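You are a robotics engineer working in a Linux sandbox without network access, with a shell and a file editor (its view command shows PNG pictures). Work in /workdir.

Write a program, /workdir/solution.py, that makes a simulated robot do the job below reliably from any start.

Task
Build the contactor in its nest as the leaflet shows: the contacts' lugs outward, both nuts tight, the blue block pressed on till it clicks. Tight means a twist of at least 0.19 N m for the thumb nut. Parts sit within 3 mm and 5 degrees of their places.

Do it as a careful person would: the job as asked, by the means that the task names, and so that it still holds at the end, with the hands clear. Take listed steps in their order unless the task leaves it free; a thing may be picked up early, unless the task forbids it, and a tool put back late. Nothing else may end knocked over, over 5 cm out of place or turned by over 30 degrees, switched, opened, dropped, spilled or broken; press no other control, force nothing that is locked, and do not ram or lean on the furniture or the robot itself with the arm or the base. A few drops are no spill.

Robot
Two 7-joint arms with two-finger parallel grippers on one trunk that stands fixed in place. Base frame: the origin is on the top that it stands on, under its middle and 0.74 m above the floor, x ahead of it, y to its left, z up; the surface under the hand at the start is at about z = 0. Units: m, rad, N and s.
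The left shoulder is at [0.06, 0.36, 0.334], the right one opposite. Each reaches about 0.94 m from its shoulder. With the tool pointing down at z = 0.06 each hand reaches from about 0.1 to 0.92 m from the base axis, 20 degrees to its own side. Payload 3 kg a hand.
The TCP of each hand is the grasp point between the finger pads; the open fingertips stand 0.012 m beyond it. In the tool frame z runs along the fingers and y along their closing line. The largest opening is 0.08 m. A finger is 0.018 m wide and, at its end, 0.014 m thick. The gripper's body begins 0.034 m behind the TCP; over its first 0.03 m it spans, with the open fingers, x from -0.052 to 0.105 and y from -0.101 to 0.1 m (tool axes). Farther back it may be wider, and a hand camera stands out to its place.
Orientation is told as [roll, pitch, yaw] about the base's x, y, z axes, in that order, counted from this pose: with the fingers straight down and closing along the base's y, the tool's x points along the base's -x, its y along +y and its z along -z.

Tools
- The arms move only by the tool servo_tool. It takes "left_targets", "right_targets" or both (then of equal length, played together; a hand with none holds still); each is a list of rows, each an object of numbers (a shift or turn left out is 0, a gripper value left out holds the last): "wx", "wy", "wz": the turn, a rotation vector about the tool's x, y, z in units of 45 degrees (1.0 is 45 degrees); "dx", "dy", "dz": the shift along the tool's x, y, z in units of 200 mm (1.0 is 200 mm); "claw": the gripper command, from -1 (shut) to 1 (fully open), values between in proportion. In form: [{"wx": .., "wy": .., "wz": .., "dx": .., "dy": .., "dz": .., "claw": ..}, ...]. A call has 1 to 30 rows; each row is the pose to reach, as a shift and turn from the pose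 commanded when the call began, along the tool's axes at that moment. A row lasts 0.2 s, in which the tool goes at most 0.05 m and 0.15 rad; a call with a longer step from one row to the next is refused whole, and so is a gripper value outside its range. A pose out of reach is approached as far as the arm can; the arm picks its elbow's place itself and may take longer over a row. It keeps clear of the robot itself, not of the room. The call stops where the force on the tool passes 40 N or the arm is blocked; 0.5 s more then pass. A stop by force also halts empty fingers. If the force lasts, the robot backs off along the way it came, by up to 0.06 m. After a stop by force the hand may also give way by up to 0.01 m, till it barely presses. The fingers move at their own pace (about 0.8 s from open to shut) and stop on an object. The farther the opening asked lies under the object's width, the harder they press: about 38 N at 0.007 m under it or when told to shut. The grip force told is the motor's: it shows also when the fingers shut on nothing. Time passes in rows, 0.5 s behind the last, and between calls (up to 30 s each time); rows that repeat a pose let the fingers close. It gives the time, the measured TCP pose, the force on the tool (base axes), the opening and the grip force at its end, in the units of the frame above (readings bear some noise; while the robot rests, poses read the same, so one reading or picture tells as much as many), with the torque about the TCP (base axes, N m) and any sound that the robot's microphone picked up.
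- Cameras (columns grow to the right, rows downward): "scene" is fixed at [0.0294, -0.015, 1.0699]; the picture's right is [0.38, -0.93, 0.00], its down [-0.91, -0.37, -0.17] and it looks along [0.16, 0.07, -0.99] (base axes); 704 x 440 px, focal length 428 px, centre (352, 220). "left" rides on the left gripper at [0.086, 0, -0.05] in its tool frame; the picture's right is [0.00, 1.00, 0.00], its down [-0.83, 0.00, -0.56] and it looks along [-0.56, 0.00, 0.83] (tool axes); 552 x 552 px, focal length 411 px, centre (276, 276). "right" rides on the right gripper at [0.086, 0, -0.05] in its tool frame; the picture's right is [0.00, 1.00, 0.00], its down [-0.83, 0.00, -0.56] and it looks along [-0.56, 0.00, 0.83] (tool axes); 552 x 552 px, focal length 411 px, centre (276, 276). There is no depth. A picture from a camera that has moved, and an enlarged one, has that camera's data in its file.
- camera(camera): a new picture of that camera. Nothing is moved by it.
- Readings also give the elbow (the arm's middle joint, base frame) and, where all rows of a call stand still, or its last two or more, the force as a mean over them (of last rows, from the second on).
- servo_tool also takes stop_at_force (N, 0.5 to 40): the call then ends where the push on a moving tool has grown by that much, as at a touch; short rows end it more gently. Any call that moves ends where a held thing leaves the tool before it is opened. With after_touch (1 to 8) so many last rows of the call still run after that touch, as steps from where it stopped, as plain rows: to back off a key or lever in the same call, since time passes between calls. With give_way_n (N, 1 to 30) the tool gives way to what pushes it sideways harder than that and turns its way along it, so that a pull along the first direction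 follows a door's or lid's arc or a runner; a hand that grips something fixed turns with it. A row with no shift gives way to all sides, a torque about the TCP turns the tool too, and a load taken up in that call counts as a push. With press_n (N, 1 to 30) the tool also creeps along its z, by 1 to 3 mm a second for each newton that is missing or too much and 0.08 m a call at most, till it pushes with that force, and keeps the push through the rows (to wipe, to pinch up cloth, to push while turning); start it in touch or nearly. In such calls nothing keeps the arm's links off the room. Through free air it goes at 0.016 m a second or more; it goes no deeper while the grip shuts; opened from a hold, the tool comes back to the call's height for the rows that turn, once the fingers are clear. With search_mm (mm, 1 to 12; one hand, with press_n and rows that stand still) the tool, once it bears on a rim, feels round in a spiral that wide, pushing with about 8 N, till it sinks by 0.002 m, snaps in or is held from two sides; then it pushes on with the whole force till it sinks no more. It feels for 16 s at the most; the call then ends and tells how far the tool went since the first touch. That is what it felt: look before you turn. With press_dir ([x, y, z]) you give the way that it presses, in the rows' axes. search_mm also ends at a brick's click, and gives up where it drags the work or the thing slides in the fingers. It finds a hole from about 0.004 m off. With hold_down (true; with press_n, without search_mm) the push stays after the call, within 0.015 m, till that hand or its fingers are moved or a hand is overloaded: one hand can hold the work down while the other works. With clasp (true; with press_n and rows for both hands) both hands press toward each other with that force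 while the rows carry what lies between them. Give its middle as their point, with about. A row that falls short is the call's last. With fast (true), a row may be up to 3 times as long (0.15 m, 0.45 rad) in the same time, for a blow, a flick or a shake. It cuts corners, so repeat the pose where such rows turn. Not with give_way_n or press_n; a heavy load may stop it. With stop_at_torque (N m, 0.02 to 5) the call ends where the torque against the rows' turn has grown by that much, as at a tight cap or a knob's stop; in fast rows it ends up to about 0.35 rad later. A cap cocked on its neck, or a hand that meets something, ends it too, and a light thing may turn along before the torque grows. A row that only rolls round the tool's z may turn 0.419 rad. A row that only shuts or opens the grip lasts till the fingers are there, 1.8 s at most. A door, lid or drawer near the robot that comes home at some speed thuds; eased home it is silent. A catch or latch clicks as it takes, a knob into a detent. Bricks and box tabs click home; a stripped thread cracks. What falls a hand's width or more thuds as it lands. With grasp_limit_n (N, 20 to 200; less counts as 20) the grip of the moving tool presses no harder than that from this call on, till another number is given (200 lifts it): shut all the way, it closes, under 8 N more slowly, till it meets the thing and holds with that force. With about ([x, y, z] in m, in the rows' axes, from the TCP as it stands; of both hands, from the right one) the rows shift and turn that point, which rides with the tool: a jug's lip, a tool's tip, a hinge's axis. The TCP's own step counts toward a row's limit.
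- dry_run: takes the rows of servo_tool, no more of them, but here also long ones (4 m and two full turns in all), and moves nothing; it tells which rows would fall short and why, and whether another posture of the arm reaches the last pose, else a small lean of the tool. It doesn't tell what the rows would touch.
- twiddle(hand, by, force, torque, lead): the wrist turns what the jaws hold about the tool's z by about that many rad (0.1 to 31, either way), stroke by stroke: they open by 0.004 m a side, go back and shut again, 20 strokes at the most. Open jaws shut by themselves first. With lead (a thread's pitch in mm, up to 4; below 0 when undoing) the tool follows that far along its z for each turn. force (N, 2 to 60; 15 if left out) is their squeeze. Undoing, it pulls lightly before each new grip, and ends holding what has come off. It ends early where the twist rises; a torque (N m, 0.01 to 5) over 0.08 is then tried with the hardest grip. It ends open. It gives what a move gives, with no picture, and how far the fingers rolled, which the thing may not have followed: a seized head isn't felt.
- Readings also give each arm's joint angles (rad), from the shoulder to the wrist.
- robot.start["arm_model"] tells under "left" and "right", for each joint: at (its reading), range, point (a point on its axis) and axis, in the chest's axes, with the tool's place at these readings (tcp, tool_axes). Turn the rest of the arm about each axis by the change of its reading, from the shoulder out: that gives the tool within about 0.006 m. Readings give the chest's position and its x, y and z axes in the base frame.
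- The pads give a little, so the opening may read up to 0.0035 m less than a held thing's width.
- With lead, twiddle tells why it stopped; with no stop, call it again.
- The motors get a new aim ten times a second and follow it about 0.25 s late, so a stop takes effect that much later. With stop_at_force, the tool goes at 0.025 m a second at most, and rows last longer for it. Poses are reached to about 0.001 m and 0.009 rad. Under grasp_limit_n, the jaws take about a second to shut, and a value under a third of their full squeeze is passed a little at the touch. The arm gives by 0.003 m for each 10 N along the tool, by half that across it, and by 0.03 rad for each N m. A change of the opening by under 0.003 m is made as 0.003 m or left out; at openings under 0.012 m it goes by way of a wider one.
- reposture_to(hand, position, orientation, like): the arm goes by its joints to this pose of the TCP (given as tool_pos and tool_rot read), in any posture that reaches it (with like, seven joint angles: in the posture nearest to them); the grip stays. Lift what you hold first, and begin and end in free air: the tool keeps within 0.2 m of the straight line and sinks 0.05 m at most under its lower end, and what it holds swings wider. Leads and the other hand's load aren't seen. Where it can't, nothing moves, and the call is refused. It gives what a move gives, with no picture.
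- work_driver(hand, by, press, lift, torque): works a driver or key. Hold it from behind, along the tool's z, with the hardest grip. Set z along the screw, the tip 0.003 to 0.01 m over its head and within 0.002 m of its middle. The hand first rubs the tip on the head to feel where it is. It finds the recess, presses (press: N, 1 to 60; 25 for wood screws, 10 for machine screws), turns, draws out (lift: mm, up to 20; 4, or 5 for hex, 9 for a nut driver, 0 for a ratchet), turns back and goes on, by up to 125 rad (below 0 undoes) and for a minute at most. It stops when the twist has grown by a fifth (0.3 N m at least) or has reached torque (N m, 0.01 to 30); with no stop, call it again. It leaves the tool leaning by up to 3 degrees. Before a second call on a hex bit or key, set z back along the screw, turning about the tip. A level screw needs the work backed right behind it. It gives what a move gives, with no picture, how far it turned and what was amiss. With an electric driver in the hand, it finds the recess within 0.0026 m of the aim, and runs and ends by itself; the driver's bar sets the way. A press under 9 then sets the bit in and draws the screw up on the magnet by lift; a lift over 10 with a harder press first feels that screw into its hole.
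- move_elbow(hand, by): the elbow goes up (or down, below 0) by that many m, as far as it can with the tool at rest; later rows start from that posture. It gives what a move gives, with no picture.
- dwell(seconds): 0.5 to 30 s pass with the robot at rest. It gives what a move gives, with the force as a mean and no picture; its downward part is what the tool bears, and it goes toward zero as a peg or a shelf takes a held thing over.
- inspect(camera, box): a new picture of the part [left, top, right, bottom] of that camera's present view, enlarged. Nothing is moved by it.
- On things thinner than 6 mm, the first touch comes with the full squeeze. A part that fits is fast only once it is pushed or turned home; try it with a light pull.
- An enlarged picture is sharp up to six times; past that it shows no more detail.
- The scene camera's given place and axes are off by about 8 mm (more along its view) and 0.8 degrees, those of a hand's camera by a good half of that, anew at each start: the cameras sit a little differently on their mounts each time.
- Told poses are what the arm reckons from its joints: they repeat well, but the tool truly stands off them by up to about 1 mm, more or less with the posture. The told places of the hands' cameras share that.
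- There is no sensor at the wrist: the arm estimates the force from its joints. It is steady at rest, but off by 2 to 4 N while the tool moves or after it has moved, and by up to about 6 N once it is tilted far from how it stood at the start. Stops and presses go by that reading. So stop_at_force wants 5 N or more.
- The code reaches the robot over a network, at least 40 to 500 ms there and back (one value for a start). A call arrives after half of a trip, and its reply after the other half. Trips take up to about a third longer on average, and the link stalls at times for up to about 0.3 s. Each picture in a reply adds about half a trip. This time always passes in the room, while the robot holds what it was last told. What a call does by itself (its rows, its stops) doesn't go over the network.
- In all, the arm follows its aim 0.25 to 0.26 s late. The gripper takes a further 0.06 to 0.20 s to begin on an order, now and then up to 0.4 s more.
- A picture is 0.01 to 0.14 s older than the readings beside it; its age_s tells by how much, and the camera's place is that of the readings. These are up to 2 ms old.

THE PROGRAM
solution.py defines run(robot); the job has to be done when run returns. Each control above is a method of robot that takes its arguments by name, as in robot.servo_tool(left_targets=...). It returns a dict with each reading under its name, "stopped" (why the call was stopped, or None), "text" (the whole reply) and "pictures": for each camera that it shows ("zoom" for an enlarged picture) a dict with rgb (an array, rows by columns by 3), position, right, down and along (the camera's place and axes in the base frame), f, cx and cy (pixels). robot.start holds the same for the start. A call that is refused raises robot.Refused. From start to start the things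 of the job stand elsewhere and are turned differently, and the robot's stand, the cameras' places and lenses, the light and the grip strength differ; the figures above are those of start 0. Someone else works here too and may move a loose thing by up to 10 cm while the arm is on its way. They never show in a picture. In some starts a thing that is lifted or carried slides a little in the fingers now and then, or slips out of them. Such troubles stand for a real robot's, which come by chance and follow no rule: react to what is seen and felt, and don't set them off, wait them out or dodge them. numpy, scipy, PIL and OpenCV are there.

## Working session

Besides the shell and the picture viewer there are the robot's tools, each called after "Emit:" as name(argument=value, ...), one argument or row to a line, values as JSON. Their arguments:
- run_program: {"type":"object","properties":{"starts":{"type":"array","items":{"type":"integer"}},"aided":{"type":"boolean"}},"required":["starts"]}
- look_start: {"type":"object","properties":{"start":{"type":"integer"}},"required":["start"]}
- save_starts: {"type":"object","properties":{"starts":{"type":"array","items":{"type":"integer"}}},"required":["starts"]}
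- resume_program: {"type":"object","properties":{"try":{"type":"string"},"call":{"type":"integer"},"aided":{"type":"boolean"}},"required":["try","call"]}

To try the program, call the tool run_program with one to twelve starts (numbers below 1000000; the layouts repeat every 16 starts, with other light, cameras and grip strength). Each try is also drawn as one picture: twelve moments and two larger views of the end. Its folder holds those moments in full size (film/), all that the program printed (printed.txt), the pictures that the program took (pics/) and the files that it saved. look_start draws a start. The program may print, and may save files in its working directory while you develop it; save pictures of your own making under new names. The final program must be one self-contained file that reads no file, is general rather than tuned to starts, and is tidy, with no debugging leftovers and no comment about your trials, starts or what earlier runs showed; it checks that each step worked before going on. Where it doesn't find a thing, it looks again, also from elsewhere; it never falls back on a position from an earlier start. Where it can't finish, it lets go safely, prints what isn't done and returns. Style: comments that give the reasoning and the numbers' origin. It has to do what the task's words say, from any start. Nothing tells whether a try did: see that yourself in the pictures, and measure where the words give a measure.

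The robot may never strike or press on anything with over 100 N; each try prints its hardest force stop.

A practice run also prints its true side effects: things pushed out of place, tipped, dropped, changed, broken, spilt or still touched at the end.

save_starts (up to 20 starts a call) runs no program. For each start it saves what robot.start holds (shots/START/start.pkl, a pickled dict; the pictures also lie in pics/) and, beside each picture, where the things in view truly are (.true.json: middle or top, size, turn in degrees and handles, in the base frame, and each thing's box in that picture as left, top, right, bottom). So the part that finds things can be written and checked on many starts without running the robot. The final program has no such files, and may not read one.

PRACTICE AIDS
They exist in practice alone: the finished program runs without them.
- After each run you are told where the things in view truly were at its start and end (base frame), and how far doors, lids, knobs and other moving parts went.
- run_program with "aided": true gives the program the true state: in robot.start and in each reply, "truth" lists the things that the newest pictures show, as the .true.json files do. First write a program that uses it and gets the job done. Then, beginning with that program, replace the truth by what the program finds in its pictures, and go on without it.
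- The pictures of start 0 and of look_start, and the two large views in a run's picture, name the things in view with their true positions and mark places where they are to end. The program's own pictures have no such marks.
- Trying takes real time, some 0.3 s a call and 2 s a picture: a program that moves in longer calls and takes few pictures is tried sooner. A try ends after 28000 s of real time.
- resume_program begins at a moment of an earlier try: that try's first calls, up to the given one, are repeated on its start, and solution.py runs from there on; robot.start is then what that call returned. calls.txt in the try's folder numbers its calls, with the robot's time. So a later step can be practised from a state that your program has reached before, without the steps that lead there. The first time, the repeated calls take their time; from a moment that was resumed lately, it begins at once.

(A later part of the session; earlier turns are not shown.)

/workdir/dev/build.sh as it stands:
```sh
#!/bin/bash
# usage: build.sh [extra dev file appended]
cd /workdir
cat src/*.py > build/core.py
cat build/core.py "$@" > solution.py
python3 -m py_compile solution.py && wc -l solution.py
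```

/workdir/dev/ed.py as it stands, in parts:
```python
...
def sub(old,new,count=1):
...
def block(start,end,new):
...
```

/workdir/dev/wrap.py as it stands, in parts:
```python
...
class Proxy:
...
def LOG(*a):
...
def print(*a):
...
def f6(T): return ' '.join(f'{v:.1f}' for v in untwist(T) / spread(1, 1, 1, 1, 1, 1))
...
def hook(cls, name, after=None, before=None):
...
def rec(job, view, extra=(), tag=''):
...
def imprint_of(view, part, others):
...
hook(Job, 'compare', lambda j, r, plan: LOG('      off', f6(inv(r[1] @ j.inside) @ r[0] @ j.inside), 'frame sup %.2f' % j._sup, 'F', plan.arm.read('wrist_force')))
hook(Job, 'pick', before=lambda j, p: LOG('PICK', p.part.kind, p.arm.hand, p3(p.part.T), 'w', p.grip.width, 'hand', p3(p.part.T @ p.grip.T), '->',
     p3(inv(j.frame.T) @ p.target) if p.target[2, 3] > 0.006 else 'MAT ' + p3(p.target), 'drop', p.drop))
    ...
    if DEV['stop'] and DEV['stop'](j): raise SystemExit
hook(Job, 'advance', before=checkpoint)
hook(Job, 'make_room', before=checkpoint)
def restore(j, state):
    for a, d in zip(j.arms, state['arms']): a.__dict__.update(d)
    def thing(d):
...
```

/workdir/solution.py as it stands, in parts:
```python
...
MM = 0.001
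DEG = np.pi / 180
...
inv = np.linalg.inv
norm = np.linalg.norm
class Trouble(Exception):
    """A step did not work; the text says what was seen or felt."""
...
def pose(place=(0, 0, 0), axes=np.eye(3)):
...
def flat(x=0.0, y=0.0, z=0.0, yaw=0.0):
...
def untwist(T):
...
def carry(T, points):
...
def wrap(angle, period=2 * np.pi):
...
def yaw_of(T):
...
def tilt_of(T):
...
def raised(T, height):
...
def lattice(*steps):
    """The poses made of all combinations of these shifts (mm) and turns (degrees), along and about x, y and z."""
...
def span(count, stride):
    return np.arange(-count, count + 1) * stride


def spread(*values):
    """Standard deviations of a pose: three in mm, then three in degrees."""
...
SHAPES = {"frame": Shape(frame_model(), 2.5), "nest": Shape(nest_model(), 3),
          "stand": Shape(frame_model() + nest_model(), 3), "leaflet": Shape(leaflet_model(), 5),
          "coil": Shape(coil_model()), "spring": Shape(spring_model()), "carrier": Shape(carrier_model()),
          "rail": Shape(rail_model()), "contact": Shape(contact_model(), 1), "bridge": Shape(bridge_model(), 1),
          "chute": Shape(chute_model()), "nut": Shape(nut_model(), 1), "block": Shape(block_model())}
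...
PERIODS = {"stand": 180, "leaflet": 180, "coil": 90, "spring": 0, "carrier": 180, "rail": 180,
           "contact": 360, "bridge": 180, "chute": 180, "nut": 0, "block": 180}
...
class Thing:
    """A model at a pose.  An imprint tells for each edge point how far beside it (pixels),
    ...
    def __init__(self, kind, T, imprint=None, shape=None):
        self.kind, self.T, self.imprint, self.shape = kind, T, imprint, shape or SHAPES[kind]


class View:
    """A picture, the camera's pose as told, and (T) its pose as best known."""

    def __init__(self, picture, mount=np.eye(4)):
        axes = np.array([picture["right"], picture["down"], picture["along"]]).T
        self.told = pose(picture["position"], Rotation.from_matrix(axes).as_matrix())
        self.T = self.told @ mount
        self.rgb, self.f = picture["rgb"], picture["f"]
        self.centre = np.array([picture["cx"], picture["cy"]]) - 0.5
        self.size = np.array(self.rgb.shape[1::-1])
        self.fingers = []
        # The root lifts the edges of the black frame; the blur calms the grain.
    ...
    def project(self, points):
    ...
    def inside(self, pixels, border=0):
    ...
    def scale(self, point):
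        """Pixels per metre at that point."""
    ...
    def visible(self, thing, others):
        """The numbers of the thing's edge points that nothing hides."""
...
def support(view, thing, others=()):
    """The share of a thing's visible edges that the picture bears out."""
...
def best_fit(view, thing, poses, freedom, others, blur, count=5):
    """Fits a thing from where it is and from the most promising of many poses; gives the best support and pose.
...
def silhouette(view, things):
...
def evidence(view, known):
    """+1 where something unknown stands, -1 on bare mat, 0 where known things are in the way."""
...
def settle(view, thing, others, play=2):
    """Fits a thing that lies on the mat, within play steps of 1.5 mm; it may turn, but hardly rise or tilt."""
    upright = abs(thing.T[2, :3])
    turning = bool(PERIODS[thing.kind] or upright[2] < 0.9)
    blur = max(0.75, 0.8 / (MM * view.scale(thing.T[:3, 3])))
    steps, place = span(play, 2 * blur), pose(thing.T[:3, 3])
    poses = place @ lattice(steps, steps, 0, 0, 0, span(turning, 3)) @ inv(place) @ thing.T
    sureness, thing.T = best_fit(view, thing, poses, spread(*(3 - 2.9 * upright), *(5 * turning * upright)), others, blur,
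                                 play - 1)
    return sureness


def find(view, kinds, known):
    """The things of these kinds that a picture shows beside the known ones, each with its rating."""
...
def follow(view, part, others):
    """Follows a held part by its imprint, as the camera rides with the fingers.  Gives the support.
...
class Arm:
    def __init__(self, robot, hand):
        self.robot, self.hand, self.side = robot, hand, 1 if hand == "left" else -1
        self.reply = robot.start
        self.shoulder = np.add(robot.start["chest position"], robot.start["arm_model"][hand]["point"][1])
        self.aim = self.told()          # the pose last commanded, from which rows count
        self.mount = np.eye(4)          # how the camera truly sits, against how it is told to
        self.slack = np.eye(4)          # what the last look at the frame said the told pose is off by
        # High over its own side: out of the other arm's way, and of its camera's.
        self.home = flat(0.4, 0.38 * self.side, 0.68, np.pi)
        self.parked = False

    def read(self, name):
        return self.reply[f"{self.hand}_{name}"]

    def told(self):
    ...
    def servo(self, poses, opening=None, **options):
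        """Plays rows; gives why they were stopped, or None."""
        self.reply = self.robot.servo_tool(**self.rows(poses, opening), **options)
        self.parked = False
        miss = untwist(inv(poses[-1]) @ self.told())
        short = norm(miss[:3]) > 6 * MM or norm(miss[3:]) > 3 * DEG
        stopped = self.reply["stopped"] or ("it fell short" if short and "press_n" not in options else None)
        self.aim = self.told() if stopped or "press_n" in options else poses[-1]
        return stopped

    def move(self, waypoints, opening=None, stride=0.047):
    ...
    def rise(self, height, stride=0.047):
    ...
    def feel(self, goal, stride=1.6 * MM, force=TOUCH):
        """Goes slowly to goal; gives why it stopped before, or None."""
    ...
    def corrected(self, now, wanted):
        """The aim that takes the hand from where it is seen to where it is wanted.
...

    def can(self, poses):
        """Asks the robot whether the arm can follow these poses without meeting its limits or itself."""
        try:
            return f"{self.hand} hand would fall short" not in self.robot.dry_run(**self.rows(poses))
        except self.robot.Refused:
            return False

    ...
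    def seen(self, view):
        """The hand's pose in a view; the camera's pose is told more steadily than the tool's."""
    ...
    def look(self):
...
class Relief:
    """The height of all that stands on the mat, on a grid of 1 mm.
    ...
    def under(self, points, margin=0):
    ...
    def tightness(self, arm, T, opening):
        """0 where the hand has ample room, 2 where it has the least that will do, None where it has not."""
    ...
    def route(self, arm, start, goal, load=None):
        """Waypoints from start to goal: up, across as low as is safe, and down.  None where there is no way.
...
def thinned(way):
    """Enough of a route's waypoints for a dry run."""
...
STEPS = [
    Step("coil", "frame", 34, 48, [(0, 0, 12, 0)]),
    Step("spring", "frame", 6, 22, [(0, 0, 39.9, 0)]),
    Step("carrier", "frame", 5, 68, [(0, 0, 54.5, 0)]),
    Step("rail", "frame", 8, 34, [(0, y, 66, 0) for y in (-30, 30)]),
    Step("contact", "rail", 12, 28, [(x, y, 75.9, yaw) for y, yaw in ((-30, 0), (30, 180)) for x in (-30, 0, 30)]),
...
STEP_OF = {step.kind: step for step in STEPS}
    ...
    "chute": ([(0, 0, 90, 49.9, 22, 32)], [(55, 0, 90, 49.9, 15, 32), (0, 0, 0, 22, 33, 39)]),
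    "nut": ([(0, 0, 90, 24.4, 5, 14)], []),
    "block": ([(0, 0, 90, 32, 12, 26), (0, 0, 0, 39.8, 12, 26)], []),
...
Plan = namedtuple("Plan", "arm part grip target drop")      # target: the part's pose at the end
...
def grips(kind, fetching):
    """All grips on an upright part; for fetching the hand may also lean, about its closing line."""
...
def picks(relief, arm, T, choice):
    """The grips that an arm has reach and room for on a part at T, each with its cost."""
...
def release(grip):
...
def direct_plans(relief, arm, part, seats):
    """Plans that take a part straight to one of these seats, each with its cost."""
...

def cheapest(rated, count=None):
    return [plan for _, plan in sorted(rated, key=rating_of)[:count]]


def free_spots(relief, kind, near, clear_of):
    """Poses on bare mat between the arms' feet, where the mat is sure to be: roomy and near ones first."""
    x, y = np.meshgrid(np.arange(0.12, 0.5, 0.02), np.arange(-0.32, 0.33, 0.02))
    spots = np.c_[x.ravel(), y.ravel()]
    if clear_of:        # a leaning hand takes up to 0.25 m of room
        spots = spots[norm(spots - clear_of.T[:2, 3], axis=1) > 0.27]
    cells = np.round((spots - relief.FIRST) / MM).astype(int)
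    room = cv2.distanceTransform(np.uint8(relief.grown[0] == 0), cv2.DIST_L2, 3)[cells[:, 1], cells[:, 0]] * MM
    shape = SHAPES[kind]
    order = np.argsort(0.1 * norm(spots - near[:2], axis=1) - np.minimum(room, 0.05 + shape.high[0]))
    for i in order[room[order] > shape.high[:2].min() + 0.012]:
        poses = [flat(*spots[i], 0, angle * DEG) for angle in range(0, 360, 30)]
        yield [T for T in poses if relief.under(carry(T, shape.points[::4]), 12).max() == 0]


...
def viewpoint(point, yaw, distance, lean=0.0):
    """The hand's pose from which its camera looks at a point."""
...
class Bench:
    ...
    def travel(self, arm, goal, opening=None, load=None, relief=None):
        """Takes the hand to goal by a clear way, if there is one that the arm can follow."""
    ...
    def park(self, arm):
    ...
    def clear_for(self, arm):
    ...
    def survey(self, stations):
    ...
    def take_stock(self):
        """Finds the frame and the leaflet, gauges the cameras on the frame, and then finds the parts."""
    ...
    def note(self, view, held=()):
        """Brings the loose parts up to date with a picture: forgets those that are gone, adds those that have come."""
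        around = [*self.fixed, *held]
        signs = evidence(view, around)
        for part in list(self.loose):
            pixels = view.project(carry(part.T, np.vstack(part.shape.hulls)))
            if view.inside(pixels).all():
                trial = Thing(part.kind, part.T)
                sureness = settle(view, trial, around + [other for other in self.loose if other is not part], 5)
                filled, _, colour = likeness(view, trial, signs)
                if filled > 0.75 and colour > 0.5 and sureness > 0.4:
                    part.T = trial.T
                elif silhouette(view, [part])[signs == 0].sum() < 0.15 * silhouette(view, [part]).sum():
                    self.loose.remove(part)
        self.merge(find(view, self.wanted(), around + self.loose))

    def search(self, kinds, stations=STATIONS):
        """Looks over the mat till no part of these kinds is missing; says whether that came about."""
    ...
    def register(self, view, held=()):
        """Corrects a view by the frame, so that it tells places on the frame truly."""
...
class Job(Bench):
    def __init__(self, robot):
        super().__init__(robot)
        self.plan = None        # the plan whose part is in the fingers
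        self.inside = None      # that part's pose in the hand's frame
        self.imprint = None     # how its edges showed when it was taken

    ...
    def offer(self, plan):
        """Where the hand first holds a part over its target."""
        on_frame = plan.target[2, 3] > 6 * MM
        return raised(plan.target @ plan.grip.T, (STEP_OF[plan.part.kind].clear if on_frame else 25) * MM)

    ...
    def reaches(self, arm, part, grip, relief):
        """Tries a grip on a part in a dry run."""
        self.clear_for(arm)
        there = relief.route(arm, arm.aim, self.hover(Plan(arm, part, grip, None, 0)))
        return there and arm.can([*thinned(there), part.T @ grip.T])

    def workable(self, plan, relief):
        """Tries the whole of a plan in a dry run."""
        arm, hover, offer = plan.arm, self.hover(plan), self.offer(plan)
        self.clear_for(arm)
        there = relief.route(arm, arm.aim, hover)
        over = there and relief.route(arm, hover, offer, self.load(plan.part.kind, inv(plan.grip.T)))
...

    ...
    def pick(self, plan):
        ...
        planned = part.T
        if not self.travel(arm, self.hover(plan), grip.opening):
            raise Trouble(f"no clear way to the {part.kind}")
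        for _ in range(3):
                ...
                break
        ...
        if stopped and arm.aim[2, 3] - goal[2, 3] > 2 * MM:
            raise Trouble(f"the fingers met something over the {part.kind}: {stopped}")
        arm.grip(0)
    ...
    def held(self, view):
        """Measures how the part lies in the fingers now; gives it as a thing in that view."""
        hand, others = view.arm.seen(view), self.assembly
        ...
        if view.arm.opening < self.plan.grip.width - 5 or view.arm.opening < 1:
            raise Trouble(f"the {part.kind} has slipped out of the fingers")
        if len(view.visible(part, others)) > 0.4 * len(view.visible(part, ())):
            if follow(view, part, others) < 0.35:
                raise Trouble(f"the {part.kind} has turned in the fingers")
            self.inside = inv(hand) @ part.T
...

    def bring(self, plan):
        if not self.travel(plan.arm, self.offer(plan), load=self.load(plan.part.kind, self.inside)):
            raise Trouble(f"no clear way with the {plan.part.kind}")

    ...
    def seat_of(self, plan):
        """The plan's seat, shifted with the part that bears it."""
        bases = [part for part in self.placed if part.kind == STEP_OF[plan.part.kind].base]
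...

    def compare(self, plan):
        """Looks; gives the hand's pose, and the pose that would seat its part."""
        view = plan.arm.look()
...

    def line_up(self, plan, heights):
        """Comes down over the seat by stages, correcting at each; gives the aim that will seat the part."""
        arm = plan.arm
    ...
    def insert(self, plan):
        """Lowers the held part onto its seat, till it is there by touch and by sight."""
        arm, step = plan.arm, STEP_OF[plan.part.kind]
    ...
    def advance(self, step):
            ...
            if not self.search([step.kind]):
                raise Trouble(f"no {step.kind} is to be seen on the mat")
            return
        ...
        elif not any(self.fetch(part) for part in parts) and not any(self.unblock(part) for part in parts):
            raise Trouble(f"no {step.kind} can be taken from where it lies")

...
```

```bash
cd /workdir && cat > dev/t.py <<'EOF'
exec(open('/workdir/dev/ed.py').read())
sub('''        self.parked = False

    def read(self, name):''','''        self.parked = False
        self.sounds = []

    def read(self, name):''')
sub('''        self.parked = False
        miss = untwist''','''        self.parked = False
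        self.sounds.append(str(self.reply.get("heard")))
        miss = untwist''')
sub('''        stopped = self.reply["stopped"] or ("it fell short" if short and "press_n" not in options else None)
        self.aim = self.told() if stopped or "press_n" in options else poses[-1]
''','''        stopped = self.reply["stopped"] or ("it fell short" if short else None)
        self.aim = self.told() if stopped else poses[-1]
''')
sub('''    def can(self, poses):''','''    def push(self, force):
        """Presses down, and eases off again by as much as the arm gave: 0.3 mm for each newton."""
        resting = self.read("wrist_force")[2]
        self.servo([self.aim] * 15, press_n=force)
        self.aim = self.told()
        self.servo([raised(self.aim, max(0.0, self.read("wrist_force")[2] - resting) * 0.3 * MM)] * 3)
        self.aim = self.told()

    def screw(self, angle, torque):
        """Turns a nut on an M5 stud (pitch 0.8 mm); says whether the twist rose to this torque."""
        self.reply = self.robot.twiddle(hand=self.hand, by=angle, force=15, torque=torque, lead=np.copysign(0.8, angle))
        self.aim = self.told()
        return "rose to the torque" in str(self.reply["stopped"])

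    def can(self, poses):''')
sub('''"nut": ([(0, 0, 90, 24.4, 5, 14)], []),''','''"nut": ([(0, 0, 90, 24.4, 6, 14)], []),''')
sub('''def free_spots(relief, kind, near, clear_of):
    """Poses on bare mat between the arms' feet, where the mat is sure to be: roomy and near ones first."""''',
'''def free_spots(relief, kind, near, shunned):
    """Poses on bare mat between the arms' feet, where the mat is sure to be: roomy and near ones first.

    shunned lists places to keep away from, each with its distance.
    """''')
sub('''    if clear_of:        # a leaning hand takes up to 0.25 m of room
        spots = spots[norm(spots - clear_of.T[:2, 3], axis=1) > 0.27]
''','''    for place, distance in shunned:
        spots = spots[norm(spots - place[:2], axis=1) > distance]
''')
sub('''    for i in order[room[order] > shape.high[:2].min() + 0.012]:
        poses = [flat(*spots[i], 0, angle * DEG) for angle in range(0, 360, 30)]
        yield [T for T in poses if relief.under(carry(T, shape.points[::4]), 12).max() == 0]
''','''    poses = (flat(*spots[i], 0, angle * DEG) for i in order[:120:4] for angle in range(0, 360, 30))
    return [T for T in poses if relief.under(carry(T, shape.points[::4]), 12).max() == 0]
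''')
EOF
python3 dev/t.py; cat > src/90_job.py <<'EOF'
# ---------------------------------------------------------------- planning

def hover(plan):
    """Where the hand waits over a part: the fingertips some 50 mm up, over any loose part."""
    hand = plan.part.T @ plan.grip.T
    return raised(hand, 0.065 - hand[2, 3])


def offer(plan):
    """Where the hand first holds a part over its target."""
    on_frame = plan.target[2, 3] > 0.011
    return raised(plan.target @ plan.grip.T, (STEP_OF[plan.part.kind].clear if on_frame else 25) * MM)


def load(kind, inside):
    return carry(inside, SHAPES[kind].points[::6])


class Planner(Bench):
    """Chooses which arm takes which part, how, and where to."""

    def __init__(self, robot):
        super().__init__(robot)
        self.failures = Counter()       # grips that went wrong, so that others are tried next
        self.shunned = []               # spots that turned out not to be bare

    def open_seats(self, step):
        seats = [self.frame.T @ flat(x * MM, y * MM, z * MM, yaw * DEG) for x, y, z, yaw in step.seats]
        taken = [part.seat[:3, 3] for part in self.placed if part.kind == step.kind]
        return [seat for seat in seats if all(norm(seat[:3, 3] - place) > 0.01 for place in taken)]

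    def relief_for(self, step, others=()):
        """The bench as it will be when a step begins."""
        built = [Thing(earlier.kind, seat) for earlier in STEPS[:STEPS.index(step)] for seat in self.open_seats(earlier)]
        return Relief([*self.fixed, *built, *others])

    def handicap(self, arm, grip):
        """Changing arms costs a little; a grip that has failed, more."""
        return 0.7 * arm.parked + 1.5 * self.failures[arm, grip.T.tobytes()]

    def reaches(self, arm, part, grip, relief):
        """Tries a grip on a part in a dry run."""
        self.clear_for(arm)
        there = relief.route(arm, arm.aim, hover(Plan(arm, part, grip, None, 0)))
        return there and arm.can([*thinned(there), part.T @ grip.T])

    def workable(self, plan, relief):
        """Tries the whole of a plan in a dry run."""
        arm, grip = plan.arm, plan.grip
        self.clear_for(arm)
        there = relief.route(arm, arm.aim, hover(plan))
        over = there and relief.route(arm, hover(plan), offer(plan), load(plan.part.kind, inv(grip.T)))
        return over and arm.can([*thinned(there), plan.part.T @ grip.T, hover(plan), *thinned(over), plan.target @ grip.T])

    def choose(self, rated, relief, count=30):
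        """The cheapest plan that its arm can carry out."""
        plans = cheapest(((cost + self.handicap(plan.arm, plan.grip), plan) for cost, plan in rated), count)
        for arm in dict.fromkeys(plan.arm for plan in plans):
            for plan in plans:
                if plan.arm is arm and self.workable(plan, relief):
                    return plan
        return None

    def seating_plan(self, parts):
        """A plan that takes one of these parts straight to a seat."""
        relief, seats = self.relief(), self.open_seats(STEP_OF[parts[0].kind])
        return self.choose((pair for arm in self.arms for part in parts for pair in direct_plans(relief, arm, part, seats)),
                           relief)

    def fetch_plan(self, part, shunned=()):
        """A plan that sets a part down where it can be taken straight to its seat."""
        step, relief = STEP_OF[part.kind], self.relief()
        rated = [(cost + self.handicap(arm, grip), (arm, grip)) for arm in self.arms
                 for cost, grip in picks(relief, arm, part.T, grips(part.kind, True))]
        if not rated:
            return None
        others = [other for other in self.loose if other is not part]
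        without, later, seats = Relief(self.fixed + others), self.relief_for(step, others), self.open_seats(step)
        spots = free_spots(without, part.kind, part.T[:3, 3], [*self.shunned, *shunned])

        @lru_cache(None)
        def worth(number):
            ahead = Thing(part.kind, spots[number])
            return min((cost for arm in self.arms for cost, _ in direct_plans(later, arm, ahead, seats)), default=99)

        for arm, grip in cheapest(rated, 100):
            if self.reaches(arm, part, grip, relief):
                plans = ((cost + worth(i) + 0.3 * abs(wrap(yaw_of(T) - yaw_of(part.T))), Plan(arm, part, grip, T, 0))
                         for i, T in enumerate(spots) for cost, _ in picks(without, arm, T, [grip]))
                plan = self.choose(itertools.islice((pair for pair in plans if pair[0] < 99), 30), relief, 8)
                if plan:
                    return plan
        return None

    def unblocking_plan(self, part):
        """A plan that fetches away a neighbour which stands in the way of a good grip on a part."""
        alone = Relief([*self.fixed, part])
        neighbours = {other: Relief([other]) for other in self.loose
                      if other is not part and norm(other.T[:2, 3] - part.T[:2, 3]) < 0.3}
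        rated = []
        for arm in self.arms:
            for cost, grip in picks(alone, arm, part.T, grips(part.kind, True)):
                blockers = [other for other, relief in neighbours.items()
                            if relief.tightness(arm, part.T @ grip.T, grip.opening) is None]
                rated += [(cost + len(blockers), (arm, grip, blockers))] * bool(blockers)
        # A leaning hand takes up to 0.25 m of room.
        return first(self.fetch_plan(other, [(part.T[:3, 3], 0.27)]) for arm, grip, blockers in cheapest(rated, 12)
                     if self.reaches(arm, part, grip, alone) for other in blockers)

    def hemmed_in(self, part):
        """Whether the growing contactor would take the room that a hand needs for this part."""
        step = STEP_OF[part.kind]
        if STEPS.index(step) <= 3 or norm(part.T[:2, 3] - self.frame.T[:2, 3]) > 0.22:
            return False
        later = self.relief_for(step, [part])
        return not any(any(picks(later, arm, part.T, grips(part.kind, False))) for arm in self.arms)


# ----------------------------------------------------------------- the job

class Job(Planner):
    def __init__(self, robot):
        super().__init__(robot)
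        self.plan = None        # the plan being carried out
        self.inside = None      # its part's pose in the hand's frame, while it is held
        self.imprint = None     # how its edges showed when it was taken

    # -- taking and setting down

    def approach(self, plan):
        """Brings the open fingers round a part, after a look.  Gives False where it is not as the plan took it to be."""
        arm, part, grip = plan.arm, plan.part, plan.grip
        planned = part.T
        if not self.travel(arm, hover(plan), grip.opening):
            raise Trouble(f"no clear way to the {part.kind}")
        for _ in range(3):
            view = arm.look()
            self.note(view)
            hand = part.T @ grip.T
            if (part not in self.loose or norm(untwist(inv(planned) @ part.T) / spread(8, 8, 8, 8, 8, 8)) > 1
                    or self.relief().tightness(arm, hand, grip.opening) is None):
                return False
            goal = arm.corrected(arm.seen(view), hand)
            sideways = norm(goal[:2, 3] - arm.aim[:2, 3])
            arm.move([raised(goal, max(0.0, part.top() + 0.018 - hand[2, 3]))])
            if sideways < 3 * MM:
                break
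        stopped = arm.feel(goal, 4 * MM)
        if stopped and arm.aim[2, 3] - goal[2, 3] > 2 * MM:
            raise Trouble(f"the fingers met something over the {part.kind}")
        return True

    def grasp(self, plan):
        """Shuts the fingers, measures how the part lies in them, and lifts it."""
        arm, grip, kind = plan.arm, plan.grip, plan.part.kind
        arm.grip(0)
        if abs(arm.opening - grip.width + 1) > 4 or arm.opening < 1:
            raise Trouble(f"the fingers closed to {arm.opening:.1f} mm on the {kind}, not to {grip.width}")
        # The pads have squared the part up, and it still lies on the mat: the best time to measure it.
        view = arm.look()
        hand = arm.seen(view)
        ground = flat(*hand[:2, 3], 0, yaw_of(hand))
        planned = plan.part.T @ grip.T
        part = Thing(kind, ground @ inv(flat(*planned[:2, 3], 0, yaw_of(planned))) @ plan.part.T)
        poses = ground @ lattice(span(6, 1), span(2, 1), 0, 0, 0, 0) @ inv(ground) @ part.T
        sureness, part.T = best_fit(view, part, poses, part.freedom(1.5, 0.25, 2), self.assembly, 0.6)
        if sureness < 0.4:
            raise Trouble(f"the {kind} is not to be seen in the fingers")
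        self.inside, self.imprint = inv(hand) @ part.T, imprint_of(view, part, self.assembly)
        self.loose.remove(plan.part)
        arm.rise(0.04, 0.015)

    def gripping(self):
        return self.inside is not None and self.plan.arm.opening > max(1.0, self.plan.grip.width - 5)

    def held(self, view):
        """Measures how the part lies in the fingers now; gives it as a thing in that view."""
        hand, others = view.arm.seen(view), self.assembly
        part = Thing(self.plan.part.kind, hand @ self.inside, self.imprint)
        if not self.gripping():
            raise Trouble(f"the {part.kind} has slipped out of the fingers")
        if self.imprint is not None and len(view.visible(part, others)) > 0.4 * len(view.visible(part, ())):
            if follow(view, part, others) < 0.35:
                self.imprint = None
                raise Trouble(f"the {part.kind} has turned in the fingers")
            self.inside = inv(hand) @ part.T
        return part

    def bring(self, plan):
        if not self.travel(plan.arm, offer(plan), load=load(plan.part.kind, self.inside)):
            raise Trouble(f"no clear way with the {plan.part.kind}")

    def let_go(self, plan):
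        plan.arm.grip(release(plan.grip))
        self.inside = None
        plan.arm.rise(max(0.02, offer(plan)[2, 3] + 0.015 - plan.arm.aim[2, 3]), 0.015)

    def set_down(self, plan):
        """Sets the held part down on the mat, by touch."""
        arm = plan.arm
        self.bring(plan)
        view = arm.look()
        part = self.held(view)
        self.note(view, [part])
        target = Thing(part.kind, plan.target)
        unknown = evidence(view, [*self.fixed, *self.loose, part])[silhouette(view, [target]) > 0] > 0
        if self.relief().under(carry(target.T, part.shape.points), 4).max() > 0 or unknown.sum() > 0.1 * unknown.size:
            self.shunned.append((target.T[:3, 3], 0.07))
            raise Trouble(f"the spot for the {part.kind} is not bare")
        goal = arm.corrected(arm.seen(view), target.T @ inv(self.inside))
        arm.feel(raised(goal, 6 * MM), 4 * MM) or arm.feel(raised(goal, -1.5 * MM))
        self.let_go(plan)
        self.loose.append(target)
        self.note(arm.look())

    # -- building in

    def seat_of(self, plan):
        """The plan's seat, shifted with the part that bears it."""
        bases = [part for part in self.placed if part.kind == STEP_OF[plan.part.kind].base]
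        if not bases:
            return plan.target
        base = min(bases, key=lambda part: norm(part.T[:3, 3] - plan.target[:3, 3]))
        return flat(*base.T[:3, 3], yaw_of(base.T)) @ inv(base.seat) @ plan.target

    def compare(self, plan):
        """Looks; gives the hand's pose, and the pose that would seat its part."""
        view = plan.arm.look()
        self.register(view, [Thing(plan.part.kind, plan.arm.seen(view) @ self.inside)])
        self.held(view)
        if tilt_of(self.inside) > 10 * DEG:     # the fingers would no longer fit in beside the seat
            raise Trouble(f"the {plan.part.kind} hangs askew in the fingers")
        return plan.arm.seen(view), self.seat_of(plan) @ inv(self.inside)

    def line_up(self, plan, heights, shift):
        """Comes down over the seat by stages, correcting at each; gives the aim that will seat the part."""
        arm = plan.arm
        for height in heights:
            now, wanted = self.compare(plan)
            wanted = wanted @ flat(x=shift)
            goal = arm.corrected(now, wanted)
            off, askew = norm((wanted @ self.inside - now @ self.inside)[:2, 3]), norm(untwist(inv(now) @ wanted)[3:])
            if now[2, 3] - wanted[2, 3] < heights[-1] + 1.5 * MM and off < 0.75 * MM and askew < 0.7 * DEG:
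                break
            across = [raised(goal, arm.aim[2, 3] - goal[2, 3])] * bool(off > 2 * MM)
            arm.move([*across, raised(goal, height)], stride=0.01)
        return goal

    def insert(self, plan):
        """Lowers the held part onto its seat, till it is there by touch and by sight."""
        arm, step = plan.arm, STEP_OF[plan.part.kind]
        over = (step.entry + 2.5) * MM
        # A nut rests on the first turn of the thread, 4.5 mm up; the block on its catch, 1 mm up.
        enough = {"nut": 7, "block": 2.5}.get(step.kind, 1.5) * MM + plan.drop
        # The camera is least sure along its own view, so later tries are shifted that way.
        for attempt, shift in enumerate((0, 0, 1, -1)):
            goal = self.line_up(plan, [over + 5 * MM] * (attempt == 0) + [over] * 4, shift * MM)
            arm.feel(raised(goal, plan.drop or -1 * MM))
            now, wanted = self.compare(plan)
            left = (now @ self.inside - wanted @ self.inside)[2, 3]
            if left < enough:
                return
            arm.rise(over - left, 5 * MM)
        raise Trouble(f"the {step.kind} stops {left / MM:.0f} mm over its seat")

    def sitting(self, plan, heights=span(2, 1.5)):
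        """Looks at a part that was let go at its seat; gives the view, the part and its support."""
        view = plan.arm.look()
        part = Thing(plan.part.kind, self.seat_of(plan))
        self.register(view, [Thing(part.kind, part.T)])
        poses = part.T @ lattice(span(1, 1.2), span(1, 1.2), heights, 0, 0, 0)
        freedom = spread(1, 1, 1, 1.5, 1.5, 2 * bool(PERIODS[part.kind]))
        sureness, part.T = best_fit(view, part, poses, freedom, self.assembly, 0.6, 3)
        return view, part, sureness

    def centre_on_nut(self, plan):
        """Sets the open fingers level with the nut again, and round its axis; gives its height over the seat."""
        arm = plan.arm
        view, nut, sureness = self.sitting(plan, np.arange(0, 7.0))
        if sureness < 0.4:
            raise Trouble("the nut is not to be seen on its stud")
        hand = arm.seen(view)
        arm.move([arm.corrected(hand, flat(*nut.T[:2, 3], nut.T[2, 3] + plan.grip.T[2, 3], yaw_of(hand)))])
        return nut.T[2, 3] - plan.target[2, 3]

    def tighten(self, plan):
        """Runs the nut down its stud with a light twist, and then tightens it."""
        arm, off_centre, self.inside = plan.arm, abs(self.inside[0, 3]), None
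        if off_centre > 1.5 * MM:
            arm.grip(plan.grip.opening)
            self.centre_on_nut(plan)
        for _ in range(7):      # the thread takes 35 rad, and a call ends after some 16
            bound = arm.screw(31, 0.08)
            down = self.centre_on_nut(plan) < 2 * MM
            if bound and down:
                break
            if bound:           # it has caught askew
                arm.screw(-4, 0.3)
        else:
            raise Trouble("the nut does not run down its stud")
        # 0.19 N m is asked.  The pads slip near 0.39, so a weak grip may have to do with less than 0.3.
        if not any(arm.screw(2, torque) for torque in (0.3, 0.3, 0.27, 0.24)):
            raise Trouble("the nut does not get tight")

    def press(self, plan):
        for force in (20, 30, None):
            if any(word in sound for sound in plan.arm.sounds for word in ("snap", "click")):
                return
            if force:
                plan.arm.push(force)
        raise Trouble("the block does not click")

    def check(self, plan):
        """Books a part that was let go, if it is seen to sit within the 3 mm and 5 degrees allowed."""
        for attempt in range(2):
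            _, part, sureness = self.sitting(plan)
            off = untwist(inv(plan.target) @ part.T)
            if sureness > 0.35 and norm(off[:3]) < 2.8 * MM and norm(off[3:]) < 4.5 * DEG:
                part.seat = plan.target
                self.placed.append(part)
                return
            self.travel(plan.arm, viewpoint(plan.target[:3, 3], yaw_of(plan.arm.aim) + 0.6, 0.18, -15 * DEG))
        raise Trouble(f"the {part.kind} does not sit in its place")

    def build_in(self, plan):
        self.bring(plan)
        plan.arm.sounds.clear()
        self.insert(plan)
        if plan.part.kind == "nut":
            self.tighten(plan)
        if plan.part.kind == "block":
            self.press(plan)
        self.let_go(plan)
        self.check(plan)

    # -- the order of work

    def carry_out(self, plan):
        self.plan = plan
        if self.approach(plan):
            self.grasp(plan)
            (self.build_in if plan.target[2, 3] > 0.011 else self.set_down)(plan)
        else:
            self.failures[plan.arm, plan.grip.T.tobytes()] += 0.3
        self.plan = None

    def put_back(self):
        """Sets the held part down on the nearest free spot."""
        arm, kind, relief = self.plan.arm, self.plan.part.kind, self.relief()
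        grip = self.plan.grip._replace(T=inv(self.inside))
        spots = free_spots(relief, kind, arm.aim[:3, 3], self.shunned)
        rated = ((cost + abs(wrap(yaw_of(T @ grip.T) - yaw_of(arm.aim))), self.plan._replace(grip=grip, target=T))
                 for T in spots for cost, _ in picks(relief, arm, T, [grip]))
        for plan in cheapest(itertools.islice(rated, 40)):
            way = relief.route(arm, arm.aim, offer(plan), load(kind, self.inside))
            if way and arm.can([*thinned(way), plan.target @ grip.T]):
                return self.set_down(plan)
        raise Trouble(f"there is no spot to set the {kind} down")

    def recover(self):
        """Frees the hand after a setback, and looks at the place again."""
        plan, arm = self.plan, self.plan.arm
        self.failures[arm, plan.grip.T.tobytes()] += 1
        if not self.gripping():
            self.inside = None
            arm.grip(max(arm.opening, release(plan.grip)))
        place = arm.aim[:3, 3]
        over_frame = norm(place[:2] - self.frame.T[:2, 3]) < 0.1
        arm.rise(max(0.0, (0.17 if over_frame else 0.07) - place[2]), 0.01)
        if self.gripping():
            self.put_back()
        else:
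            for view in self.survey([(*place[:2], 0.35)]):
                self.note(view)
        self.plan = None

    def next_plan(self, step):
        """The next thing to do toward a step: to build a part in, to fetch one nearer, or to make room."""
        if not self.placed:
            plan = first(self.fetch_plan(part) for part in self.loose if self.hemmed_in(part))
            if plan:
                return plan
        if not any(part.kind == step.kind for part in self.loose):
            self.search([step.kind])
        parts = [part for part in self.loose if part.kind == step.kind]
        if not parts:
            raise Trouble(f"no {step.kind} is to be seen on the mat")
        plan = self.seating_plan(parts) or first(map(self.fetch_plan, parts)) or first(map(self.unblocking_plan, parts))
        if not plan:
            raise Trouble(f"no {step.kind} can be taken from where it lies")
        return plan

    def work(self):
        if not self.frame:
            self.take_stock()
        for step in STEPS:
            setbacks = 0
            for _ in range(60):
                if not self.open_seats(step):
                    break
                try:
                    self.recover() if self.plan else self.carry_out(self.next_plan(step))
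                except Trouble as trouble:
                    print("Setback:", trouble)
                    setbacks += 1
                    if setbacks > 5:
                        raise
        for arm in self.arms:
            self.park(arm)


def run(robot):
    Job(robot).work()
EOF
cat > dev/t.py <<'EOF'
exec(open('/workdir/dev/ed.py').read())
sub('''        self.kind, self.T, self.imprint, self.shape = kind, T, imprint, shape or SHAPES[kind]
''','''        self.kind, self.T, self.imprint, self.shape = kind, T, imprint, shape or SHAPES[kind]

    def corners(self):
        return carry(self.T, np.vstack(self.shape.hulls))

    def top(self):
        return self.corners()[:, 2].max()

    def freedom(self, slide, rise, spin):
        """The spread of its pose as it lies on the mat: it may slide and spin, but hardly rise or tilt."""
        up = abs(self.T[2, :3])
        spin *= bool(PERIODS[self.kind] or up[2] < 0.9)
        return spread(*(slide + (rise - slide) * up), *(spin * up))
''')
block('''    upright = abs(thing.T[2, :3])''','''    return sureness


def find(''','''    blur, freedom = max(0.75, 0.8 / (MM * view.scale(thing.T[:3, 3]))), thing.freedom(3, 0.1, 5)
    steps, place = span(play, 2 * blur), pose(thing.T[:3, 3])
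    poses = place @ lattice(steps, steps, 0, 0, 0, span(freedom[3:].any(), 3)) @ inv(place) @ thing.T
    sureness, thing.T = best_fit(view, thing, poses, freedom, others, blur, play - 1)
''')
sub("return np.arange(-count, count + 1) * stride","return np.arange(-int(count), count + 1) * stride")
sub("pixels = view.project(carry(part.T, np.vstack(part.shape.hulls)))","pixels = view.project(part.corners())")
sub('''def cheapest(rated, count=None):''','''def first(plans):
    return next((plan for plan in plans if plan), None)


def cheapest(rated, count=None):''')
sub("hook(Job, 'pick', before","hook(Job, 'approach', before")
sub('''hook(Job, 'advance', before=checkpoint)
hook(Job, 'make_room', before=checkpoint)
''','''hook(Job, 'next_plan', before=checkpoint)
hook(Job, 'sitting', lambda j, r, plan, *a: (LOG('   SITS', plan.part.kind, f6(inv(plan.target) @ r[1].T), 'sup %.2f pic %d' % (r[2], r[0].pic)), rec(j, r[0], [r[1]], 'sits')))
hook(Arm, 'screw', lambda a, r, *k: LOG('   screw', k, r, a.reply.get('fingers rolled'), 'z %.1f' % (a.aim[2, 3] * 1e3)))
''')
EOF
python3 dev/t.py; dev/build.sh dev/wrap.py dev/opt.py; python3 -m pyflakes solution.py 2>/dev/null | head
```

```text
1812 solution.py
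```

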